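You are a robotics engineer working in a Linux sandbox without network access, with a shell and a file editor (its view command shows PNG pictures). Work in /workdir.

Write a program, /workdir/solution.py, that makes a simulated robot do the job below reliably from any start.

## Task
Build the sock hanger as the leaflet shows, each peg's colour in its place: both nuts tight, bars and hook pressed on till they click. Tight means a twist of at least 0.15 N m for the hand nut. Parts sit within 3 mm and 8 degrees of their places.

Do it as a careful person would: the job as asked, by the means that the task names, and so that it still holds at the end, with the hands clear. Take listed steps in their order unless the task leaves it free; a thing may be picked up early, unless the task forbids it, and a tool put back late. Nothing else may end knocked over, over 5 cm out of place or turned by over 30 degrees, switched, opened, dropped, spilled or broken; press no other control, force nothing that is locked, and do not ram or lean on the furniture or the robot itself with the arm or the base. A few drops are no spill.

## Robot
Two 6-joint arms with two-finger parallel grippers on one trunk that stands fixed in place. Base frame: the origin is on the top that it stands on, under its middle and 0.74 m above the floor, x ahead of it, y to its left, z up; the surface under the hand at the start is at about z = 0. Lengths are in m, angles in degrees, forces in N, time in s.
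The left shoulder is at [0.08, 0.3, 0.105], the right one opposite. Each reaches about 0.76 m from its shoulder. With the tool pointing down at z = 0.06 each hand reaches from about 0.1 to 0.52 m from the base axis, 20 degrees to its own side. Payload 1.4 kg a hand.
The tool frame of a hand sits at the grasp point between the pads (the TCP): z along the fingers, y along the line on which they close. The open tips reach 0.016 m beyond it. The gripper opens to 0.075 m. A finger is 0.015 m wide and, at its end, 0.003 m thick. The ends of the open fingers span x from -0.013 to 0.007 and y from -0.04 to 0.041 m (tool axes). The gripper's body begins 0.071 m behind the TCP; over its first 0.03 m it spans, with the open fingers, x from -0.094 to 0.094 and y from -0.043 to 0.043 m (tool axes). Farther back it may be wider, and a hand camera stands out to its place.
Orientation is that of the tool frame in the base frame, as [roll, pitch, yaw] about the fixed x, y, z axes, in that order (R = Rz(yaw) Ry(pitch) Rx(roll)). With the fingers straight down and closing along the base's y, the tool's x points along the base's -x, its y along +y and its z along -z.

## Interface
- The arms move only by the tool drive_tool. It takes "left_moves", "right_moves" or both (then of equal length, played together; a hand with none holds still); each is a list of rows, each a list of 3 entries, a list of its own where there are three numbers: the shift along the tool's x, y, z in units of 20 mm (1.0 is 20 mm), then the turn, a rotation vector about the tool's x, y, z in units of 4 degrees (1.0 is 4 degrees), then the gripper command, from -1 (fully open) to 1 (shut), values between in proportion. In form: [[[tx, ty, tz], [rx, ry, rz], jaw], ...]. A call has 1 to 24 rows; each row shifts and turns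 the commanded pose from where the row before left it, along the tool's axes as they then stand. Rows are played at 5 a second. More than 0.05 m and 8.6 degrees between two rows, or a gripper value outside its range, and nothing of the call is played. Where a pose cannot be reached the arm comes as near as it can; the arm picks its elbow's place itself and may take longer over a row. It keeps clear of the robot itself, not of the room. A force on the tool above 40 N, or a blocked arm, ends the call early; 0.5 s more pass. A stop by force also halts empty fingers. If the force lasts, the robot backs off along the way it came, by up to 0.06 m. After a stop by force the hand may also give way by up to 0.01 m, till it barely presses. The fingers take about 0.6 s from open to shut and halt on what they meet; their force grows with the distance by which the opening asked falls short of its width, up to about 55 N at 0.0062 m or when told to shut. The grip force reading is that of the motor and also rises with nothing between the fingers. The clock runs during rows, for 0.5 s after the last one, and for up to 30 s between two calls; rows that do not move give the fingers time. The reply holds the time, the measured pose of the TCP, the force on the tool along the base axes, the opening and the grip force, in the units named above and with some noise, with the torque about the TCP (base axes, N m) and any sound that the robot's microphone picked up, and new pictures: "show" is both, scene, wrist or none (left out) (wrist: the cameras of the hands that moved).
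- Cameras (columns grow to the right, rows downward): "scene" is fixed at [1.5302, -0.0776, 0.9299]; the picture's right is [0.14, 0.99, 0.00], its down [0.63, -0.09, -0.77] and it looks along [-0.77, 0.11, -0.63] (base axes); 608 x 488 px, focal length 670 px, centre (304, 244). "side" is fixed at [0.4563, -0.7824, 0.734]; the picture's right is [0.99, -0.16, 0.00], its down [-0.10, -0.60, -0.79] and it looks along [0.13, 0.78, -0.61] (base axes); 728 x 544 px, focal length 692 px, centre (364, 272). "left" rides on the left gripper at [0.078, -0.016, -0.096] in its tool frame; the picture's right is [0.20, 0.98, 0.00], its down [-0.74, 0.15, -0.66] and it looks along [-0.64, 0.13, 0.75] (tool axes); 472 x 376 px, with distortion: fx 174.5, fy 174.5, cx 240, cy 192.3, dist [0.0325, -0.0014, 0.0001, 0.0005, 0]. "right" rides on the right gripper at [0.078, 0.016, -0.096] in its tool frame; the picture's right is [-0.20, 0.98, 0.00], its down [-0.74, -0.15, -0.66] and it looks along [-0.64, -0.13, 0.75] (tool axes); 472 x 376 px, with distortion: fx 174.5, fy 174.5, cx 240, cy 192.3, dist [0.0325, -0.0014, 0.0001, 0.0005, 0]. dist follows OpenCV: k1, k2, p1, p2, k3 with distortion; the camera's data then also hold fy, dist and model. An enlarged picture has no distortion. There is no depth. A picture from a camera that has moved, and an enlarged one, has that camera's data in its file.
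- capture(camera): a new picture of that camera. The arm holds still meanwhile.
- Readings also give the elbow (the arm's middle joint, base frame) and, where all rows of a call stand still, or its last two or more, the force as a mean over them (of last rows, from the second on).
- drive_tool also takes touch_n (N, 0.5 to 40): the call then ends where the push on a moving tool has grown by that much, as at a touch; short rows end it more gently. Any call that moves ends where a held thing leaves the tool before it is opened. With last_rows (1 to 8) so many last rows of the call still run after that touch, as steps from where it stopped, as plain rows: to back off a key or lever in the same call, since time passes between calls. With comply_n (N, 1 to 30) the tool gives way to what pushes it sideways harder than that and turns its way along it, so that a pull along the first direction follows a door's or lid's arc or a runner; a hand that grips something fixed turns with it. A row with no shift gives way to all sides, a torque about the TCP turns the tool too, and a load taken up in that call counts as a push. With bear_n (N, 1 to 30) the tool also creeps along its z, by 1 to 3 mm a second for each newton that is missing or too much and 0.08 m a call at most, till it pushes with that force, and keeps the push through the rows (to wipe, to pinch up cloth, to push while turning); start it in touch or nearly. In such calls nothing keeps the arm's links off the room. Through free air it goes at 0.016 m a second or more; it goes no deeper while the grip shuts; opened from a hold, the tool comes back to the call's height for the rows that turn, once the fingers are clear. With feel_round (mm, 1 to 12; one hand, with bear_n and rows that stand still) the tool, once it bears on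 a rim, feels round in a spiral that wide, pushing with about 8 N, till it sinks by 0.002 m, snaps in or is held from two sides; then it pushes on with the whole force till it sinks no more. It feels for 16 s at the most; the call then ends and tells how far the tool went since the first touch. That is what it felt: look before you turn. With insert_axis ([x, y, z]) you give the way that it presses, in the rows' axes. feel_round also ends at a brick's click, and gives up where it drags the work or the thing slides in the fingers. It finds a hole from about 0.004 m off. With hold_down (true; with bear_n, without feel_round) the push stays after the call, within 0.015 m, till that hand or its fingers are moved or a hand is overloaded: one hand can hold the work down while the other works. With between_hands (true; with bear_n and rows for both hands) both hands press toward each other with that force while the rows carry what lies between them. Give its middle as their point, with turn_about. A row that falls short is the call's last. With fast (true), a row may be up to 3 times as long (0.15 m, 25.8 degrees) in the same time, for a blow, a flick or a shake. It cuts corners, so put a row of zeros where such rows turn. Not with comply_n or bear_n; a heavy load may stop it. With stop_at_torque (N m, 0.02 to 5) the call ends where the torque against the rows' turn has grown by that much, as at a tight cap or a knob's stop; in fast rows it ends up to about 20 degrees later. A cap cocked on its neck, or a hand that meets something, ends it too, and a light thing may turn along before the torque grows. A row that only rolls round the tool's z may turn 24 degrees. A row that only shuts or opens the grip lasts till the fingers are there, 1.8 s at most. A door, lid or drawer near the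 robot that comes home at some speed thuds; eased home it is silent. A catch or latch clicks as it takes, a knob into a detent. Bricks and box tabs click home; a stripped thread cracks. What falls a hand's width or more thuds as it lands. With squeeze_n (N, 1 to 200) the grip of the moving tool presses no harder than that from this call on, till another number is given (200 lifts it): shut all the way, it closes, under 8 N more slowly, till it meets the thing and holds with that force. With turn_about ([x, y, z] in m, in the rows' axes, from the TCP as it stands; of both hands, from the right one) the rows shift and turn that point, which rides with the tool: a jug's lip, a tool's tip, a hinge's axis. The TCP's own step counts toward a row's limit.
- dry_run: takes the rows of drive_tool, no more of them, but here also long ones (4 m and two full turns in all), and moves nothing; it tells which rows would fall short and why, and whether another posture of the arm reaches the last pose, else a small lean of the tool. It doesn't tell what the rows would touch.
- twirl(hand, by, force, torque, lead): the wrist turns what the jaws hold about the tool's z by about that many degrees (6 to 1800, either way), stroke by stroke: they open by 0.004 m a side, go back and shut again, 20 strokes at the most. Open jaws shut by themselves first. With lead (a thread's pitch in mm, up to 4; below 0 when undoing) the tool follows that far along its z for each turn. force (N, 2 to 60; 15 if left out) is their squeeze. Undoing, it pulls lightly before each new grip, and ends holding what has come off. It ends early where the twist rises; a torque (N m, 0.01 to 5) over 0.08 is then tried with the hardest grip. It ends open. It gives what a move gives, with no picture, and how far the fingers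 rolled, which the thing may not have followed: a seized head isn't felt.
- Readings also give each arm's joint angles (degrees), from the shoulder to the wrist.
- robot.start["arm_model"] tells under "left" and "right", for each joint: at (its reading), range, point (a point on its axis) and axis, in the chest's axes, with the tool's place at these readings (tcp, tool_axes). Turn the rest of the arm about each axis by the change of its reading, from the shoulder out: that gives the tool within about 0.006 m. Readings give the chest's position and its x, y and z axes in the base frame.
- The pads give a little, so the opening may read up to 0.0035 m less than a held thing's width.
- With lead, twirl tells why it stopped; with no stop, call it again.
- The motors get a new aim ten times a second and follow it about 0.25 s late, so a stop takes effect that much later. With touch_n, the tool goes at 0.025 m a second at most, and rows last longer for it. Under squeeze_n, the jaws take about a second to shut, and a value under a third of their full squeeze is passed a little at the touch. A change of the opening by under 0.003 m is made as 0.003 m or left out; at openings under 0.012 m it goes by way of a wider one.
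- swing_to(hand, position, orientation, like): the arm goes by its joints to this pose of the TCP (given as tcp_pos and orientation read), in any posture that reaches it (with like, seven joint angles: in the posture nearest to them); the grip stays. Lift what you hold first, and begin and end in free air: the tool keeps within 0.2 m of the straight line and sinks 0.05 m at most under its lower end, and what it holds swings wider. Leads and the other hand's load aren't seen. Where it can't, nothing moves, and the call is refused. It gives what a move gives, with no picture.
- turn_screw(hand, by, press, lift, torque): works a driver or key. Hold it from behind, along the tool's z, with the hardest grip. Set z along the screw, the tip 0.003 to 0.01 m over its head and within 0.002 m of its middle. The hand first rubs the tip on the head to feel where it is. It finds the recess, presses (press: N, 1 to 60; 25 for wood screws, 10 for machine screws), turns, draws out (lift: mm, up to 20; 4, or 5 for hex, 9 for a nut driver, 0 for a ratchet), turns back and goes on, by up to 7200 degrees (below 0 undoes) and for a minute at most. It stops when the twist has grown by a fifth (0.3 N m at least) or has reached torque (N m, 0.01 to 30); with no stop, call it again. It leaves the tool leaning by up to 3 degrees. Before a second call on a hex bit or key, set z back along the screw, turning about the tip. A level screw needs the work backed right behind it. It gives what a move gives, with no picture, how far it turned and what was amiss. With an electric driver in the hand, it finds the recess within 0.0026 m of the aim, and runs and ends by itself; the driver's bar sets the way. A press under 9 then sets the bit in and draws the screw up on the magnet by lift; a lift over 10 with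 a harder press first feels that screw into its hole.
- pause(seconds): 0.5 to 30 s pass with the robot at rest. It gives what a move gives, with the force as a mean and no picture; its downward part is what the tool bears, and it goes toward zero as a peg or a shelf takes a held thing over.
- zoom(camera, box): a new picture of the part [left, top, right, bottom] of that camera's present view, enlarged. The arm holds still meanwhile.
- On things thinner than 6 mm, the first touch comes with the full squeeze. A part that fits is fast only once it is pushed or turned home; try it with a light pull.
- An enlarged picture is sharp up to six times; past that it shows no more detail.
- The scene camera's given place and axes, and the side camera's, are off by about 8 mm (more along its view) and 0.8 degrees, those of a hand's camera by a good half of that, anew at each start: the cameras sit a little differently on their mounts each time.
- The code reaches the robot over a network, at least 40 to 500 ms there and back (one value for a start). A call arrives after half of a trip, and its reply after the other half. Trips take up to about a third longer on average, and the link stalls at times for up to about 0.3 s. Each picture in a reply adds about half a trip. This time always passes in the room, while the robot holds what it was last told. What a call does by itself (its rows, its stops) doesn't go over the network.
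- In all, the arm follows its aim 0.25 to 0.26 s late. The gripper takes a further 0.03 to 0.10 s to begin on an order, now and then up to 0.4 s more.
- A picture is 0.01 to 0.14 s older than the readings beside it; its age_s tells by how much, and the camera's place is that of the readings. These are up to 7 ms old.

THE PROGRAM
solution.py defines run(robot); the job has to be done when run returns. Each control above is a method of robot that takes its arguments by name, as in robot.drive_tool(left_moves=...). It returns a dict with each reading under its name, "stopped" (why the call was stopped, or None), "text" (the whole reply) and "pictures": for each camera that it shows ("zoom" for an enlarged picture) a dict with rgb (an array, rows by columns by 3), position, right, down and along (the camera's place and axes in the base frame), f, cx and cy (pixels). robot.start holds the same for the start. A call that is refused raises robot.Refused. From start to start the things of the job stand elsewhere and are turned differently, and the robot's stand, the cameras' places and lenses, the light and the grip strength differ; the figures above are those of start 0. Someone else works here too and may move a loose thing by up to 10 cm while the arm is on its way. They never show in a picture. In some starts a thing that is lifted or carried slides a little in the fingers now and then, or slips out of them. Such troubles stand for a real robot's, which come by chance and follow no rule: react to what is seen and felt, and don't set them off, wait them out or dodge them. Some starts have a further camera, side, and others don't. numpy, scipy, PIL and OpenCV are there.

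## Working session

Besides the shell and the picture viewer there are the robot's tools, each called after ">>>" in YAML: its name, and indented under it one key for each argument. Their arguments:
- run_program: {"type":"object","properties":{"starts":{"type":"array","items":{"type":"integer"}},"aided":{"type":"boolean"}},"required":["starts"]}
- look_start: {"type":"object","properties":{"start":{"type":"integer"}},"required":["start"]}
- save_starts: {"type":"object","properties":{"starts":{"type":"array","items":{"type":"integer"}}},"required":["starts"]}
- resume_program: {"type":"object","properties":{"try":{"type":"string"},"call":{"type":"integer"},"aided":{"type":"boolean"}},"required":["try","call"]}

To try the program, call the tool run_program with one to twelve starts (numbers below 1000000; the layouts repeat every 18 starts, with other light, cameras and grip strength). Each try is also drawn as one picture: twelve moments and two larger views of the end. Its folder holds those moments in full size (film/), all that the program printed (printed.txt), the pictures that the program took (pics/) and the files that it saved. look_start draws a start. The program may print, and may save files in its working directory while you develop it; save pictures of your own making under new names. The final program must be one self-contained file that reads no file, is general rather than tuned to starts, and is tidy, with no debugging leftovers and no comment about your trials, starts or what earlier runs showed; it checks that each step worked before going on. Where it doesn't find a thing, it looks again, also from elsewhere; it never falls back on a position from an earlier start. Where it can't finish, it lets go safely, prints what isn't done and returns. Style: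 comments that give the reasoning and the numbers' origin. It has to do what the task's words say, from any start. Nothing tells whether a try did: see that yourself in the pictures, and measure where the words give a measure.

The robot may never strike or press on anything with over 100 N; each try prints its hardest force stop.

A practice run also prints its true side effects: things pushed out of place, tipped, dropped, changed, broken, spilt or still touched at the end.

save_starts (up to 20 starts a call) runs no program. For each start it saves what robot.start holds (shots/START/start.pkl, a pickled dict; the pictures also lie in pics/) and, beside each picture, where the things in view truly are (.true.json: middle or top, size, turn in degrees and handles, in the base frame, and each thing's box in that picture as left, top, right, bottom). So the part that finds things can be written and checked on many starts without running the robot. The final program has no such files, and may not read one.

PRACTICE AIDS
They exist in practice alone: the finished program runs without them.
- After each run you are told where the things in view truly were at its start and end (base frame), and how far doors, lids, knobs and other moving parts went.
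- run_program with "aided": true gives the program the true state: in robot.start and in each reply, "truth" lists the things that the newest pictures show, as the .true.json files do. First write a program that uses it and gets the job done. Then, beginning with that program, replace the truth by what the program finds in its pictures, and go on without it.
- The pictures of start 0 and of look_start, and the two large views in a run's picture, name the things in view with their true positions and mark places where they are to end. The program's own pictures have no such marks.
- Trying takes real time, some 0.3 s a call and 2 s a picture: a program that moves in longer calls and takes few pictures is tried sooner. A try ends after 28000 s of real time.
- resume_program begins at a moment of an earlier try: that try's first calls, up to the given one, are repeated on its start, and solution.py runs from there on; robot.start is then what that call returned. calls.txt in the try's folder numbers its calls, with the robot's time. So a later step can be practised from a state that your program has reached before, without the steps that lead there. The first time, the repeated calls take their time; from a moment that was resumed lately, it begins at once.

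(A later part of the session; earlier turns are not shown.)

```bash
cd /workdir && cat src/40_kinematics.py src/50_things.py
```

```text
# ---------------------------------------------------------------- kinematics

# Link lengths (m), worked out from the joint axes in arm_model.
SHOULDER, UPPER_ARM, FOREARM, WRIST = 0.02, 0.264, 0.25224, 0.0739
FOREARM_BEND = 13.76 * DEG
TCP_FROM_WRIST = np.array([0.044, 0.0, 0.1664])


def turns(axis, angles):
    """Rotation matrices about x, y or z (0, 1, 2) for an array of angles."""
    out = np.zeros(np.shape(angles) + (3, 3))
    i, j = (axis + 1) % 3, (axis + 2) % 3
    out[..., axis, axis] = 1
    out[..., i, i] = out[..., j, j] = np.cos(angles)
    out[..., j, i], out[..., i, j] = np.sin(angles), -np.sin(angles)
    return out


def poses(rot, pos):
    rot, pos = np.asarray(rot), np.asarray(pos, float)
    out = np.zeros(np.broadcast_shapes(rot.shape[:-2], pos.shape[:-1]) + (4, 4))
    out[..., :3, :3], out[..., :3, 3], out[..., 3, 3] = rot, pos, 1
    return out


def pointing(heading, tilt, roll=0.0):
    """Tool axes for fingers that lean out of the vertical by `tilt`, toward `heading`."""
    return turns(2, heading) @ turns(1, np.pi - np.asarray(tilt)) @ turns(2, roll)


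class Kinematics:
    """Joint vectors hold the six real joints (radians): swing, shoulder, elbow, wrist pitch,
    wrist yaw and roll, signed alike for both arms. All methods take batches."""

    REAL = [0, 1, 3, 4, 5, 6]
    ZERO = np.array([0, 0, 0, 0, 90, 0])

    def __init__(self, model, chest):
        mirror = np.sign(model['axis'][0][2])
        self.signs = np.array([mirror, 1, 1, 1, mirror, mirror])
        self.base = np.add(chest, [*model['point'][0][:2], model['point'][1][2]]).round(3)
        self.low, self.high = np.sort([self.from_reading(side) for side in np.transpose(model['range'])], 0)

    def from_reading(self, angles):
        return (np.asarray(angles, float)[self.REAL] - self.ZERO) * self.signs * DEG

    def to_reading(self, q):
        return np.insert(q / DEG * self.signs + self.ZERO, 2, 0.0).tolist()

    def chain(self, q):
        """The tool's pose, a point on each joint's axis, and each axis."""
        q = np.moveaxis(np.asarray(q, float), -1, 0)
        swing = turns(2, q[0])
        links = [swing @ turns(1, a) for a in (q[1], q[1] + q[2] - FOREARM_BEND, q[1] + q[2] + q[3])]
        points = [self.base + 0 * swing[..., 0], self.base + SHOULDER * swing[..., 0]]
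        for link, length in zip(links, (UPPER_ARM, FOREARM, WRIST)):
            points.append(points[-1] + length * link[..., 2])
        rot = links[2] @ turns(0, q[4]) @ turns(2, q[5])
        axes = [swing[..., 2]] + 3 * [swing[..., 1]] + [links[2][..., 0], rot[..., 2]]
        return poses(rot, points[-1] + rot @ TCP_FROM_WRIST), np.stack(points + points[-1:], -2), np.stack(axes, -2)

    def tool(self, q):
        return self.chain(q)[0]

    def jacobian(self, q, point=None):
        """Shift of a point on the tool (the TCP if left out) and turn, per radian of each joint."""
        T, points, axes = self.chain(q)
        return np.r_[np.cross(axes, (T[:3, 3] if point is None else point) - points).T, axes.T]

    def joints(self, T):
        """The elbow-up posture for a tool pose; NaN where the arm is too short."""
        rot = T[..., :3, :3]
        wrist = T[..., :3, 3] - rot @ TCP_FROM_WRIST - self.base
        swing = np.arctan2(wrist[..., 1], wrist[..., 0])
        rot = turns(2, -swing) @ rot
        pitch = np.arctan2(rot[..., 0, 2], rot[..., 2, 2]) % (2 * math.pi)
        yaw, roll = -np.arcsin(np.clip(rot[..., 1, 2], -1, 1)), np.arctan2(rot[..., 1, 0], rot[..., 1, 1])
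        out = np.hypot(wrist[..., 0], wrist[..., 1]) - SHOULDER - WRIST * np.sin(pitch)
        up = wrist[..., 2] - WRIST * np.cos(pitch)
        cosine = (out ** 2 + up ** 2 - UPPER_ARM ** 2 - FOREARM ** 2) / (2 * UPPER_ARM * FOREARM)
        bend = np.arccos(np.where(np.abs(cosine) < 1, cosine, np.nan))
        shoulder = np.arctan2(out, up) - np.arctan2(FOREARM * np.sin(bend), UPPER_ARM + FOREARM * np.cos(bend))
        elbow = bend + FOREARM_BEND
        return np.stack([swing, shoulder, elbow, pitch - shoulder - elbow, yaw, roll], -1)

    def margin(self, q):
        """How far the nearest joint is from its stop, a straight elbow counted as one (radians)."""
        room = np.minimum(np.minimum(q - self.low, self.high - q).min(-1), q[..., 2] - FOREARM_BEND - 12 * DEG)
        return np.nan_to_num(room, nan=-1.0)


# ---------------------------------------------------------------- the things and the hand

# All sizes are in mm, measured on enlarged pictures. In the frames of the tray (the mat with
# its wooden holders) and of the spine, x runs along the spine, from the racks to the rails.
SPINE_TOP, MAT_TOP, RACK_TOP, RAIL_TOP = 88, 8, 76, 20
TENONS, STUD, SPINE_EYE, BAR_EYE, BEAM = (80, 135), 38, 170.1, 81.8, 14
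TENON_HEIGHT, STUD_HEIGHT, PLATE, COLUMN_TOP, POST_TOP = 10, 24, 7, 46, 59
PEG_LENGTH, PEG_HEAD, NUT_HEIGHT = 58, 15, 22
RACK_ROWS, RACK_PITCH = (-228, -272), 46
COLOURS = ('blue', 'yellow', 'red')  # the pegs go by these names


def eye(x, y, z, wall, paint):
    return [box(x, (y[0], y[0] + wall), z, paint, 0.7), box(x, (y[1] - wall, y[1]), z, paint, 0.7),
            box((x[0], x[0] + wall), y, z, paint, 0.7), box((x[1] - wall, x[1]), y, z, paint, 0.7)]


def hole(x, z, radius):
    return rod((x, 0, z - 0.1), (x, 0, z + 0.02), radius, 'hole', lines='outline')


def tray_shape():
    solids = [box(about(0, 740), about(0, 255), (-3, MAT_TOP), 'mat', 3.5),
              box((-600, 470), (-450, 190), (-5, 0), 'table', lines='none')]
    for side in (-1, 1):
        block = about(side * 107.5, 16.2)
        solids += [box(block, about(0, 40.2), (MAT_TOP, SPINE_TOP - BEAM), 'wood', 0.5),
                   box(block, (10.35, 20.1), (71, 84), 'wood', 0.5), box(block, (-20.1, -10.35), (71, 84), 'wood', 0.5),
                   box((211.7, 358), about(side * 45, 10.6), (MAT_TOP, RAIL_TOP), 'wood', 0.5)]
        solids += [box(about(x, 20), (side * 118, side * 109.8), (MAT_TOP, 74), 'wood', 0.5) for x in RACK_ROWS]
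    return Shape(solids + [box(about(x, 20.2), about(0, 236), (68, RACK_TOP), 'wood', 0.5) for x in RACK_ROWS])


def spine_shape():
    solids = [box(about(0, 323), about(0, 20.6), (-BEAM, 0), 'white', 1.9)]
    for side in (-1, 1):
        solids += eye(about(side * SPINE_EYE, 19.4), about(0, 25.4), (-BEAM, 0), 3.7, 'white')
        x = side * STUD
        solids += [rod((x, 0, 0), (x, 0, 22.2), 2.9, 'brass'), rod((x, 0, 22.2), (x, 0, STUD_HEIGHT), 2.9, 'brass', 2)]
        for x in side * np.array(TENONS):
            solids += [box(about(x, 8), about(0, 8), (-1, 8), 'white', lines='outline'),
                       taper(about(x, 8), about(0, 8), 8, about(x, 6.3), about(0, 6.3), TENON_HEIGHT, 'white')]
    return Shape(solids)


def bar_shape():
    solids = [box(about(0, 12.9), about(0, 140), (0, BEAM), 'teal', 1.6),
              box(about(0, 17), about(0, 16.3), (0, BEAM), 'teal', 0.7)]
    for side in (-1, 1):
        solids += eye(about(0, 19.7), about(side * BAR_EYE, 25.7), (0, BEAM), 4, 'teal')
    return Shape(solids)


def peg_shape(paint):
    widths = [(17.3, 0), (17.3, 16.7), (11.4, 34.8), (13.15, 42.2), (7.65, PEG_LENGTH)]
    return Shape([box(about(0, 13.7), about(0, 23.6), (0, PEG_HEAD), paint, 1.8)] +
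                 [taper(about(0, 10.3), about(0, w0), -z0, about(0, 10.3), about(0, w1), -z1, paint)
                  for (w0, z0), (w1, z1) in zip(widths, widths[1:])])


def nut_shape():
    return Shape([rod((0, 0, 0), (0, 0, 7), 7.1, 'steel'), rod((0, 0, 7), (0, 0, 21), 11, 'orange', sides=24),
                  rod((0, 0, 21), (0, 0, NUT_HEIGHT), 11, 'orange', 10.2, sides=24), hole(0, NUT_HEIGHT, 3)])


def post_shape():
    return Shape([box(about(0, 100), about(0, 22.2), (0, PLATE), 'grey', 0.5),
                  rod((0, 0, PLATE), (0, 0, COLUMN_TOP), 7.5, 'grey'), rod((0, 0, COLUMN_TOP), (0, 0, 57.5), 5, 'grey'),
                  rod((0, 0, 57.5), (0, 0, POST_TOP), 5, 'grey', 4.1), hole(-STUD, PLATE, 3.4), hole(STUD, PLATE, 3.4)])


def hook_shape():
    bend = [(19.2 * math.cos(a), 0, 58.4 + 19.2 * math.sin(a)) for a in np.linspace(239.5, -21, 11) * DEG]
    wire = [(0, 0, 20.5), (0, 0, 33.2)] + bend
    return Shape([rod((0, 0, 0), (0, 0, 20.5), 11, 'white')] +
                 [rod(a, b, 4, 'white', sides=12, lines='outline') for a, b in zip(wire, wire[1:])])


# The leaflet's frame lies under the middle of its front edge, with y to the reader.
LEAFLET_WIDTH, LEAFLET_SLOPE, LEAFLET_DEPTH, BOARD = 423, 301, 191, 3
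LEAFLET_BOARD = pose(rot_x(30 * DEG), (0, 0, 4 * MM))


def leaflet_shape():
    board = box(about(0, LEAFLET_WIDTH), (-BOARD, 0), (0, LEAFLET_SLOPE), 'paper')
    return Shape([Solid(*np.split(apply(LEAFLET_BOARD, board.corners), 2), 'paper', lines='outline'),
                  box(about(0, 420), (-LEAFLET_DEPTH, -3), (0, 4), 'paper', lines='outline'),
                  *(taper(about(x, 3), (-182, -4), 4, about(x, 3), about(-117, 3), 196, 'paper', 'none') for x in (-130, 130))])


SHAPES = {'tray': tray_shape(), 'spine': spine_shape(), 'bar': bar_shape(), 'nut': nut_shape(),
          'post': post_shape(), 'hook': hook_shape(), 'leaflet': leaflet_shape(),
          **{paint: peg_shape(paint) for paint in COLOURS}}
SKINS = {name: shape.skin(0.03 if name == 'leaflet' else 0.008) for name, shape in SHAPES.items() if name != 'tray'}

# Sections of a finger along the tool's z: z, both ends in x, inner and outer face from the pad.
FINGER = [(13, -5.2, 6, 0.1, 2.1), (11, -7.3, 6.4, 0.2, 2.4), (-3, -19.8, 6.4, 0.4, 4.6),
          (-17, -32.5, 6.6, 1.2, 7.7), (-31, -44.5, 6.5, 2, 13.9), (-45, -61.6, 7, 3.3, 19.6),
          (-58, -95, 5, 4, 28), (-69, -95, 5, 4, 28)]
TIP, FULL_OPENING = 16, 75 * MM  # the tips touch things a little beyond where they are seen to end


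def finger_shape(side):
    rings = [np.array(oblong((x0, x1), (side * y0, side * y1), z)) * MM for z, x0, x1, y0, y1 in FINGER]
    return Shape([Solid(a, b, 'black', lines='outline' if b[0, 2] > -50 * MM else 'none')
                  for a, b in zip(rings, rings[1:])])


def palm_shape(mount):
    """The gripper's body, and the camera on its stalk: a 20 mm cube just behind the lens."""
    cube = box(about(0, 21), about(0, 21), about(-15.5, 21), 'black').corners
    return Shape([box((-95, 7), about(0, 90), (-88, -67), 'black', lines='none'),
                  rod((-44, 0, -88), (-44, 0, -195), 28.2, 'black', lines='outline'),
                  rod((-20, 0, -116), apply(mount, cube.mean(0)) / MM, 6, 'clear', sides=4, lines='none'),
                  Solid(*np.split(apply(mount, cube), 2), 'clear', lines='none')])


FINGER_SHAPES = {side: finger_shape(side) for side in (-1, 1)}
FINGER_SKINS = {side: np.r_[FINGER_SHAPES[side].skin(11 * MM),
                            np.array([(x, side * y, TIP) for x in (-5, 6) for y in (0, 3)]) * MM] for side in (-1, 1)}

# The arm's three links and its foot as round bars, and the post between the arms.
LINK_RADIUS = 0.046
LINK_SHAPES = [Shape([rod((0, 0, -30), (0, 0, length / MM + 30), LINK_RADIUS / MM, 'white', sides=8, lines='none')])
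               for length in (UPPER_ARM, FOREARM, WRIST)]
FOOT_SHAPE = Shape([rod((0, 0, -105), (0, 0, 0), 42, 'black', sides=8, lines='none'),
                    box(about(0, 70.6), about(0, 200), (-105, -103), 'black', lines='outline'),
                    box(about(0, 76), about(0, 204), (-105, -35), 'clear', lines='none')])
TRUNK_SHAPE = Shape([rod((0, 0, z0), (0, 0, z1), r0, 'black', r1, sides=12, lines='none')
                     for z0, z1, r0, r1 in ((0, 50, 51, 51), (50, 115, 46, 27), (115, 900, 22, 22))])
```

```bash
cd /workdir && cat src/60_arm.py src/70_cell.py
```

```text
# ---------------------------------------------------------------- the arms

class Trouble(Exception):
    """A step did not work out."""


class Camera:
    def __init__(self, name, picture, frame):
        self.name, self.frame = name, frame
        self.f, self.centre = picture['f'], np.array([picture['cx'], picture['cy']])
        self.size = np.array(np.shape(picture['rgb'])[1::-1])

    def box_round(self, points):
        """The part of the picture that holds these points, in the picture's own shape."""
        local = apply(inv(self.frame.world()), points)
        pixels = np.clip(self.centre + self.f * local[:, :2] / np.maximum(local[:, 2:], 0.01), 0, self.size)
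        half = self.size / 2 * np.clip(np.max(np.ptp(pixels, axis=0) / self.size), 1 / 6, 1)
        middle = np.clip((pixels.min(0) + pixels.max(0)) / 2, half, self.size - half)
        return [int(round(v)) for v in (*(middle - half), *(middle + half))]


class Arm:
    """Joint vectors come in three kinds: as aimed (`aim`), as read (`q`), and as they truly are.
    Friction parts the first two; offsets, sag and play part the last two."""

    STIFFNESS = np.array([80, 80, 80, 10, 10, 10])  # N m a radian, from pressing on the mat
    MASSES = np.array([1.3, 0.85, 0.8, 0.8])  # kg, rough: the three links and the hand
    BAND = np.array([0.23, 0.85, 0.45, 0.48, 0.38, 0.3]) * DEG  # how far a joint trails its aim
    SCATTER = np.array([0.1, 0.13, 0.4, 0.38, 0.1, 0.1]) * DEG  # how much that differs from move to move
    BASE, OFFSET, SAG, SLACK, PLAY = (slice(i, i + 6) for i in range(0, 30, 6))
    SLACK_SIZE = np.array([0.135, 0.01, 0.01, 0.01, 0.06, 0.05]) * DEG  # weight takes it up in the middle joints
    PLAY_SIZE = np.array([0.1, 0.15, 0.2, 0.3, 0.25, 0.25]) * DEG

    def __init__(self, robot, side):
        start, self.robot, self.side = robot.start, robot, side
        self.kin = Kinematics(start['arm_model'][side], start['chest position'])
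        if side == 'right':
            self.kin.low[0] = -48 * DEG  # any farther, the hand is past the table's edge, among things that aren't mapped
        self.errors, self.slack = np.zeros(30), np.zeros(6)
        self.errors[self.SLACK] = self.SLACK_SIZE
        self.errors[self.SAG] = np.array([0, 0.1, 0.15, 0.6, 0.6, 0.6]) * DEG
        self.cov = np.diag(np.r_[np.array([8, 8, 3]) * MM, np.array([0.3, 0.3, 1]) * DEG,
                                 np.array([0.5, 1, 1, 1.8, 1.8, 1.8]) * DEG,
                                 np.array([0.01, 0.1, 0.15, 0.8, 0.8, 0.8]) * DEG, 0.5 * self.SLACK_SIZE, self.PLAY_SIZE] ** 2)
        self.lag = np.c_[np.zeros(6), self.BAND]
        self.lag_cov = np.array([np.diag([0.3 * band, 0.25 * band]) ** 2 for band in self.BAND])

        self.hand = Frame(self.tool_reading(start), name=side)
        self.told_mount = inv(self.hand.T) @ camera_pose(start['pictures'][side])
        self.camera = Camera(side, start['pictures'][side], Frame(self.told_mount.copy(), spread(5, 0.5), self.hand))
        self.palm = Frame(np.eye(4), None, self.hand, palm_shape(self.told_mount), 'palm')
        self.palm_skin = self.palm.shape.skin(16 * MM)
        self.fingers = [Frame(np.eye(4), None, self.hand, FINGER_SHAPES[s], 'finger') for s in (-1, 1)]
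        self.links = [Frame(np.eye(4), shape=shape, name='link') for shape in LINK_SHAPES]
        self.foot = Frame(shift(*self.kin.base), shape=FOOT_SHAPE, name='foot')
        self.q = self.kin.joints(self.hand.T)
        self.aim, self.jaw, self.load, self.held = None, -1.0, None, 0.0
        self.bear()
        self.read(start)

    def bodies(self):
        return [self.palm] + self.fingers + self.links

    # --- where the hand truly is

    def bear(self, force=(0, 0, 0), point=(0, 0, 0)):
        """From now on the joints are aimed so as to stand a force (base axes) at a point of the tool."""
        self.outer = np.array(force, float), np.array(point, float)

    def outer_torques(self, q):
        force, point = self.outer
        return force @ self.kin.jacobian(q, apply(self.kin.tool(q), point))[:3]

    def torques(self, q):
        T, points, axes = self.kin.chain(q)
        centres = np.r_[(points[1:4] + points[2:5]) / 2, [apply(T, (-0.035, 0, -0.1))]]
        weights = np.einsum('jk,jmk->jm', axes, np.cross(centres - points[:, None], -9.81 * UP)) * self.MASSES
        return np.sum(weights * (np.arange(4) >= np.array([0, 0, 1, 2, 3, 3])[:, None]), 1) + self.outer_torques(q)

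    def bend(self, q, way=0):
        """True joints less read ones. In its gear's slack a joint lags the way that it last went."""
        return (self.errors[self.OFFSET] + self.errors[self.PLAY] + self.errors[self.SAG] * self.torques(q)
                - self.errors[self.SLACK] * np.where(way, way, self.slack))

    def base(self):
        return step_pose(shift(*self.kin.base), self.errors[self.BASE]) @ shift(*-self.kin.base)

    def joints(self, tools=None):
        """True joints for true tool poses (the present one if left out)."""
        return self.kin.joints(inv(self.base()) @ (self.hand.T if tools is None else tools))

    def reading_for(self, true, way=0):
        return true - self.bend(true - self.bend(self.q), way)

    def error_rates(self):
        """How the hand moves, along its own axes, with each of the errors."""
        true = self.q + self.bend(self.q)
        T, J = self.kin.tool(true), self.kin.jacobian(true)
        base = np.eye(6)
        base[:3, 3:] = np.cross(np.eye(3), T[:3, 3] - self.kin.base).T
        return np.kron(np.eye(2), T[:3, :3].T) @ np.c_[base, J, J * self.torques(self.q), -J * self.slack, J]

    def set_joints(self, q):
        # The play in the joints is drawn anew over some 20 degrees of motion, and a little at any move.
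        kept = 0.97 * math.exp(-np.abs(q - self.q).max() / (20 * DEG)) if np.abs(q - self.q).max() > 0.1 * DEG else 1
        scale = np.ones(30)
        scale[self.PLAY] = kept
        self.errors, self.cov = self.errors * scale, self.cov * np.outer(scale, scale)
        self.cov[self.PLAY, self.PLAY] += np.diag(self.PLAY_SIZE ** 2) * (1 - kept ** 2)
        self.slack = np.clip(self.slack + (q - self.q) / self.SLACK_SIZE, -1, 1)
        self.q = q
        self.place()

    def place(self):
        T, points, axes = self.kin.chain(self.q + self.bend(self.q))
        H = self.error_rates()
        self.hand.T, self.hand.cov = self.base() @ T, H @ self.cov @ H.T + spread(0.05, 0.02)
        for link, a, b in zip(self.links, points[1:], points[2:]):
            link.T = self.base() @ pose(np.c_[np.cross(axes[1], unit(b - a)), axes[1], unit(b - a)], a)

    def learn_place(self, before, cov):
        """Takes a fitted pose of the hand (it was thought at `before`) into the errors."""
        gain = self.cov @ self.error_rates().T @ np.linalg.inv(self.hand.cov)
        fitted = self.hand.T
        self.cov = self.cov - gain @ (self.hand.cov - cov) @ gain.T
        self.errors = self.errors + gain @ pose_step(before, fitted)
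        self.place()
        self.errors[self.PLAY] += np.nan_to_num(self.joints(fitted) - self.joints())
        self.place()

    def tool_reading(self, reply):
        angles = Rotation.from_euler('xyz', reply[self.side + '_orientation'], degrees=True)
        return pose(angles.as_matrix(), reply[self.side + '_tcp_pos'])

    def read(self, reply):
        # The tool's pose is told ten times finer than the joint angles are.
        q = self.kin.joints(self.tool_reading(reply))
        told = self.kin.from_reading(reply[self.side + '_joint angles'])
        self.set_joints(q if np.all(np.abs(q - told) < 0.5 * DEG) else told)
        self.width, self.force = reply[self.side + '_grip_width'], np.array(reply[self.side + '_wrist_force'])
        self.torque = np.array(reply[self.side + '_wrist_torque'])
        for finger, side in zip(self.fingers, (-1, 1)):
            finger.T = shift(y=side * self.width / 2)

    # --- the arm as an obstacle

    def skin(self, opening):
        return np.concatenate([self.palm_skin] + [FINGER_SKINS[s] + (0, s * opening / 2, 0) for s in (-1, 1)])

    def layout(self, joints):
        """Tool poses, and points along the links, for a batch of true joints."""
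        tools, points, _ = self.kin.chain(joints)
        parts = np.linspace(0, 1, 6)[:, None, None, None]
        along = points[:, 1:4] + parts * (points[:, 2:5] - points[:, 1:4])
        return self.base() @ tools, apply(self.base(), np.moveaxis(along, 0, 1).reshape(len(tools), -1, 3))

    # --- moving

    def aim_for(self, q, way=0):
        """The aim that brings the readings to q, for joints that come moving this way (-1, 0 or 1)."""
        return q + self.lag[:, 0] + way * self.lag[:, 1] - self.outer_torques(q) / self.STIFFNESS

    def learn_lag(self, before, way):
        """Each joint that was sent one way shows how far it trails: bias + way * band."""
        drift = min(1.0, 0.003 + np.abs(self.q - before).max() / (60 * DEG))
        for j in range(6):
            cov = self.lag_cov[j] = self.lag_cov[j] + drift * np.diag([0.2, 0.1]) ** 2 * self.BAND[j] ** 2
            if way[j] and self.aim is not None:
                h = np.array([1, way[j]])
                gain = cov @ h / (h @ cov @ h + self.SCATTER[j] ** 2)
                miss = self.aim[j] - self.aim_for(self.q, way)[j]
                self.lag[j] += gain * np.clip(miss, -3 * self.SCATTER[j], 3 * self.SCATTER[j])
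                self.lag_cov[j] = cov - np.outer(gain, h @ cov)
        self.lag = np.clip(self.lag, np.outer(self.BAND, (-2, 0.4)), np.outer(self.BAND, (2, 2.2)))

    def swing(self, aim):
        """Sets the joints' aim outright, whatever it was before."""
        T = self.kin.tool(aim)
        try:
            reply = self.robot.swing_to(hand=self.side, position=T[:3, 3].tolist(), like=self.kin.to_reading(aim),
                                        orientation=Rotation.from_matrix(T[:3, :3]).as_euler('xyz', degrees=True).tolist())
        except self.robot.Refused as refusal:
            raise Trouble(f'the {self.side} arm would not move ({refusal})')
        self.aim = aim
        return self.took(reply)

    def took(self, reply):
        self.read(reply)
        if reply['stopped'] or any(key.startswith(self.side + ' hand out of reach') for key in reply):
            self.aim = None  # the robot has changed the aim, and doesn't tell to what
        if self.load is not None and ('left the tool' in str(reply['stopped']) or self.width < min(2 * MM, self.held - MM)):
            part, self.load = self.load, None
            part.T, part.parent = part.world(), ROOM
            self.bear()
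            raise Trouble(f'the {part.name} slipped from the fingers')
        return reply

    def nudge(self, T, free=True):
        """One step to a tool pose, each joint aimed past its mark by what friction holds back.
        A joint that is right already is aimed at its place, where friction keeps it."""
        true = self.joints(T)
        if self.kin.margin(true) < -6 * DEG:
            raise Trouble(f'out of the {self.side} arm\'s reach')
        before, step = self.q, self.reading_for(true) - self.q
        way = np.sign(step) * (np.abs(step) > 0.3 * self.SCATTER)
        reply = self.swing(self.aim_for(self.reading_for(true, way), way))
        self.learn_lag(before, way * free)
        return reply

    def settle(self, T, within=1.5 * MM, tries=6):
        """Nudges till the TCP is this close to a pose along each axis; every step scatters a little."""
        for _ in range(tries):
            turn = np.linalg.norm(pose_step(self.hand.T, T)[3:])
            if np.all(np.abs(T[:3, 3] - self.hand.T[:3, 3]) < within) and turn < 1.5 * DEG:
                break
            self.nudge(T)

    def play(self, aims, **options):
        """Plays joint aims as rows; an aim that is the present one holds still."""
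        if self.aim is None:
            self.swing(self.aim_for(self.q))
        aims = list(aims)
        while True:
            tools = self.kin.tool(np.array([self.aim] + aims))
            steps = [np.round(pose_step(a, b), 9) for a, b in zip(tools, tools[1:])]
            long = [np.linalg.norm(s[:3]) > 0.049 or np.linalg.norm(s[3:]) > 8.5 * DEG for s in steps]
            if not any(long):
                break
            i = long.index(True)
            aims.insert(i, (([self.aim] + aims)[i] + aims[i]) / 2)
        rows = [[(s[:3] / 0.02).tolist(), (s[3:] / (4 * DEG)).tolist(), float(self.jaw)] for s in steps]
        for first in range(0, len(rows), 24):
            reply = self.robot.drive_tool(**{self.side + '_moves': rows[first:first + 24]}, **options)
            self.aim = aims[:first + 24][-1]
            self.took(reply)
            if self.aim is None:
                break
        return reply

    def follow(self, path, pace=1.0, free=True, **options):
        """Goes along a dense path of true joints, easing in and out."""
        tools = self.kin.tool(path)
        steps = np.array([pose_step(a, b) for a, b in zip(tools, tools[1:])])
        cost = np.maximum(np.linalg.norm(steps[:, :3], axis=1) / 0.038, np.linalg.norm(steps[:, 3:], axis=1) / (6.5 * DEG))
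        done = np.r_[0, np.cumsum(np.maximum(cost, np.abs(np.diff(path, axis=0)).max(1) / (9 * DEG)) + 1e-9)] / pace
        count = 2
        while True:
            speed = np.minimum(1, np.minimum(0.45 * np.arange(1, count + 1), 0.3 * np.arange(count, 0, -1)))
            if speed.sum() >= done[-1]:
                break
            count += 1
        marks = np.cumsum(speed) / speed.sum() * done[-1]
        before, way, aims = self.q, np.zeros(6), []
        stuck = before
        for true in np.transpose([np.interp(marks, done, column) for column in path.T]):
            want = self.reading_for(true)
            way = np.where(np.abs(want - stuck) > 0.15 * DEG, np.sign(want - stuck), way)
            stuck = np.where(np.abs(want - stuck) > 0.15 * DEG, want, stuck)
            aims.append(np.clip(self.aim_for(self.reading_for(true, way), way), self.kin.low, self.kin.high))
        reply = self.play(aims, **options)
        self.slack = np.where(way, way, self.slack)
        self.place()
        self.learn_lag(before, way * free)
        return reply

    def line(self, A, B):
        """True joints along the straight way between two tool poses."""
        step = pose_step(A, B)
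        count = int(max(np.linalg.norm(step[:3]) / 0.012, np.linalg.norm(step[3:]) / (3 * DEG))) + 2
        return self.joints(np.array([step_pose(A, part * step) for part in np.linspace(0, 1, count)]))

    def slide(self, T, pace=0.6, **options):
        path = self.line(self.hand.T, T)
        if self.kin.margin(path).min() < -6 * DEG:
            raise Trouble(f'out of the {self.side} arm\'s reach')
        return self.follow(path, pace, **options)

    def set_jaws(self, opening, squeeze=None):
        self.jaw = float(np.clip(1 - 2 * opening / FULL_OPENING, -1, 1))
        if self.aim is None:
            self.swing(self.aim_for(self.q))
        return self.play([self.aim], **({'squeeze_n': squeeze} if squeeze else {}))


# ---------------------------------------------------------------- the workplace

def cube(middle, half):
    return np.asarray(middle) + np.array(list(np.ndindex(2, 2, 2))) * 2 * np.asarray(half) - half


def spaced(path, step):
    """The same path of joints in even steps."""
    done = np.r_[0, np.cumsum(np.linalg.norm(np.diff(path, axis=0) * (1, 1, 1, 0.6, 0.6, 0.4), axis=1) + 1e-9)]
    marks = np.linspace(0, done[-1], int(done[-1] / step) + 3)
    return np.transpose([np.interp(marks, done, column) for column in path.T])


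def relaxed(path, faults):
    """Bends a path, like a taut string, away from where it has faults (Gauss-Newton)."""
    for turn in range(26):
        path = spaced(path, max(5 - 0.17 * turn, 2.2 - 0.02 * turn) * DEG)
        trials = path[1:-1, None] + 0.002 * np.eye(7, 6, -1)
        miss = faults(trials.reshape(-1, 6)).reshape(len(trials), 7, -1) + 4 * MM
        if turn > 15 and miss.max() < 2.5 * MM:
            break
        weight = (miss[:, :1] > 0) / np.sqrt(1 + np.sum(miss[:, :1] > 0, 2, keepdims=True))
        rates = (miss[:, 1:] - miss[:, :1]) / 0.002 * weight
        bend = np.diff(np.eye(len(path)), 2, axis=0)
        tension = 0.002 * np.kron(bend.T @ bend + 0.01 * np.eye(len(path)), np.eye(6))[6:-6, 6:-6]
        pull = (rates @ (miss[:, :1] * weight).transpose(0, 2, 1)).ravel() + 0.002 * (bend.T @ bend @ path)[1:-1].ravel()
        step = np.linalg.solve(block_diag(*(rates @ rates.transpose(0, 2, 1))) + tension + 0.001 * np.eye(len(pull)), pull)
        path[1:-1] -= np.clip(step, -5 * DEG, 5 * DEG).reshape(-1, 6)
    return path


class Cell:
    """All that is known of the workplace, with the means to look at it and to move in it."""

    HOME = {'left': np.array([-6, -25, 75, 76, 0, 0]) * DEG, 'right': np.array([-40, -25, 75, 76, 0, 0]) * DEG}

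    def __init__(self, robot):
        self.robot, pictures = robot, robot.start['pictures']
        self.arms = [Arm(robot, side) for side in ('left', 'right')]
        self.fixed = [Camera(name, pictures[name], Frame(camera_pose(pictures[name]), spread((8, 8, 14), 0.8)))
                      for name in ('scene', 'side') if name in pictures]
        self.stand = [Frame(np.eye(4), shape=TRUNK_SHAPE, name='trunk')] + [arm.foot for arm in self.arms]
        self.things, self.fast, self.random = [], set(), np.random.default_rng(0)

    def add(self, name, T, parent=ROOM):
        self.things.append(Frame(T, None, parent, SHAPES[name], name))
        return self.things[-1]

    def other(self, arm):
        return self.arms[arm is self.arms[0]]

    def scene(self):
        return self.things + self.stand + [body for arm in self.arms for body in arm.bodies()]

    # --- looking

    def snap(self, camera, points=None):
        """An enlarged picture of the region that holds these points (the whole view if left out)."""
        box = [0, 0, *map(int, camera.size)] if points is None else camera.box_round(points)
        picture = self.robot.zoom(camera=camera.name, box=box)['pictures']['zoom']
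        for arm in self.arms:
            if arm.camera is camera:
                q = arm.kin.joints(camera_pose(picture) @ inv(arm.told_mount))
                arm.set_joints(q if np.all(np.abs(q - arm.q) < 2 * DEG) else arm.q)
        return View(picture, camera.frame)

    def fit(self, views, free, bodies, search=True):
        """Fits the `free` frames to the views, and with them the cameras and hands concerned."""
        eyes = [view.eye for view in views]
        arms = [arm for arm in self.arms if any(arm.hand in frame.chain() for frame in eyes + bodies)]
        fixed = [camera.frame for camera in self.fixed if camera.frame in eyes]
        before = [arm.hand.T for arm in arms]
        fit = Fit(views, bodies, self.scene(), [arm.hand for arm in arms] + fixed + free).solve(search)
        fit.keep = lambda: self.keep(fit, arms, before, fixed)
        return fit

    def keep(self, fit, arms, before, fixed):
        # Small faults in the shapes don't average out, so no fit is trusted beyond these floors.
        for arm, T in zip(arms, before):
            cov = fit.cov_of(arm.hand) + spread(0.25, 0.1)
            arm.learn_place(T, np.linalg.inv(np.linalg.inv(cov) + 0.02 * np.linalg.inv(arm.hand.cov)))
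        for frame in fixed:
            frame.cov = fit.cov_of(frame) + spread((0.3, 0.3, 1), 0.02)

    def find_mount(self, arm):
        """The fingers, open and nearly shut, show where the camera truly sits on the hand."""
        for opening in (FULL_OPENING, 0.02):
            arm.set_jaws(opening)
            tips = np.concatenate([apply(finger.world(), cube((-0.02, 0, -0.012), (0.032, 0.014, 0.034))) for finger in arm.fingers])
            fit = Fit([self.snap(arm.camera, tips)], arm.fingers, self.scene(), [arm.camera.frame]).solve()
            if fit.support()[0] < 0.4:
                fit.undo()
                return False
            arm.camera.frame.cov = fit.cov + spread(0.4, 0.1)
        return True

    # --- moving

    def gaps(self, arm, joints, opening, ignore=(), load=None, reach=0.03):
        """The gap from each point of an arm and its load to all else, for a batch of true joints."""
        tools, links = arm.layout(joints)
        skin = arm.skin(opening)
        if load is not None:
            skin = np.r_[skin, apply(load.T, SKINS[load.name])]
        points = skin @ tools[:, :3, :3].transpose(0, 2, 1) + tools[:, None, :3, 3]
        shoulder, upper = links[:, :1], unit(links[:, 3:4] - links[:, :1])
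        along = np.clip(np.sum((points - shoulder) * upper, 2, keepdims=True), 0, UPPER_ARM)
        own = np.linalg.norm(points - shoulder - along * upper, axis=2) - LINK_RADIUS - 8 * MM
        of_skin = np.minimum(np.minimum(points[..., 2], own), reach)
        of_links = np.full(links.shape[:2], reach + LINK_RADIUS)
        low, high = points.min(1), points.max(1)
        for body in self.scene():
            if body in ignore or body is arm.load or body in arm.bodies():
                continue
            T = body.world()
            corners = apply(T, cube(body.shape.middle, (body.shape.high - body.shape.low) / 2))
            near = np.nonzero(np.all((high > corners.min(0) - reach) & (low < corners.max(0) + reach), 1))[0]
            if len(near):
                of_skin[near] = np.minimum(of_skin[near], body.shape.gap(apply(inv(T), points[near]), reach))
            if body is not arm.foot and corners[:, 2].max() > 0.135:
                of_links = np.minimum(of_links, body.shape.gap(apply(inv(T), links), reach + LINK_RADIUS))
        if load is not None and load.shape.radius > 0.15:
            T = tools @ load.T
            of_links = np.minimum(of_links, load.shape.gap((links - T[:, None, :3, 3]) @ T[:, :3, :3], reach + LINK_RADIUS))
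        return np.c_[of_skin, of_links - LINK_RADIUS]

    def route(self, arm, goal, opening, room, lean=math.pi):
        """A path of true joints that keeps `room` from things (near its ends, what these have)
        and leans the hand by no more than `lean`."""
        start = arm.joints()
        ends = np.array([start, goal])
        had, tips = self.gaps(arm, ends, opening, load=arm.load, reach=room), arm.kin.tool(ends)
        play = min(4 * DEG, *arm.kin.margin(ends))

        def faults(joints):
            """By how much each demand is missed, in metres or, for angles, as an arc of 0.2 m."""
            tools = arm.kin.tool(joints)
            away = np.linalg.norm(tools[:, None, :3, 3] - tips[:, :3, 3], axis=2)
            need = np.minimum(room, (had.min(1) - 4 * MM + 0.12 * away).min(1))
            leaning = np.arccos(np.clip((tools[:, :3, :3] @ tips[0, 2, :3])[:, 2], -1, 1))
            return np.c_[need[:, None] - self.gaps(arm, joints, opening, load=arm.load, reach=room + 6 * MM),
                         0.2 * (leaning - lean), 0.2 * (play - 2 * DEG - arm.kin.margin(joints))]

        # Drawing the shoulder back raises the hand from any posture.
        arches = [np.array([start, start - back, goal - back, goal]) for back in np.outer((0, 6, 12, 22), np.eye(6)[1] * DEG)]
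        for k, arch in enumerate(arches + arches[::-1]):
            path = spaced(arch if k < len(arches) else relaxed(arch, faults), 1.5 * DEG)
            if all(faults(path[i::5]).max() < max(MM, (k - 3) * 0.13 * had.min()) for i in range(min(5, len(path)))):
                return path
        raise Trouble(f'no free way for the {arm.side} arm')

    def travel(self, arm, T, opening=None, pace=1.0, room=0.018, lean=math.pi):
        goal = arm.joints(T) if np.ndim(T) == 2 else T
        if arm.kin.margin(goal) < -3 * DEG:
            raise Trouble(f'out of the {arm.side} arm\'s reach')
        path = self.route(arm, goal, max(arm.width, opening or 0), room, lean)
        if opening is not None:
            arm.jaw = 1 - 2 * opening / FULL_OPENING
        reply = arm.follow(path, pace)
        if reply['stopped']:
            raise Trouble(f'the {arm.side} arm was stopped: {reply["stopped"]}')

    def rest(self, arm):
        if np.abs(arm.joints() - self.HOME[arm.side]).max() > 3 * DEG:
            self.travel(arm, self.HOME[arm.side])
```

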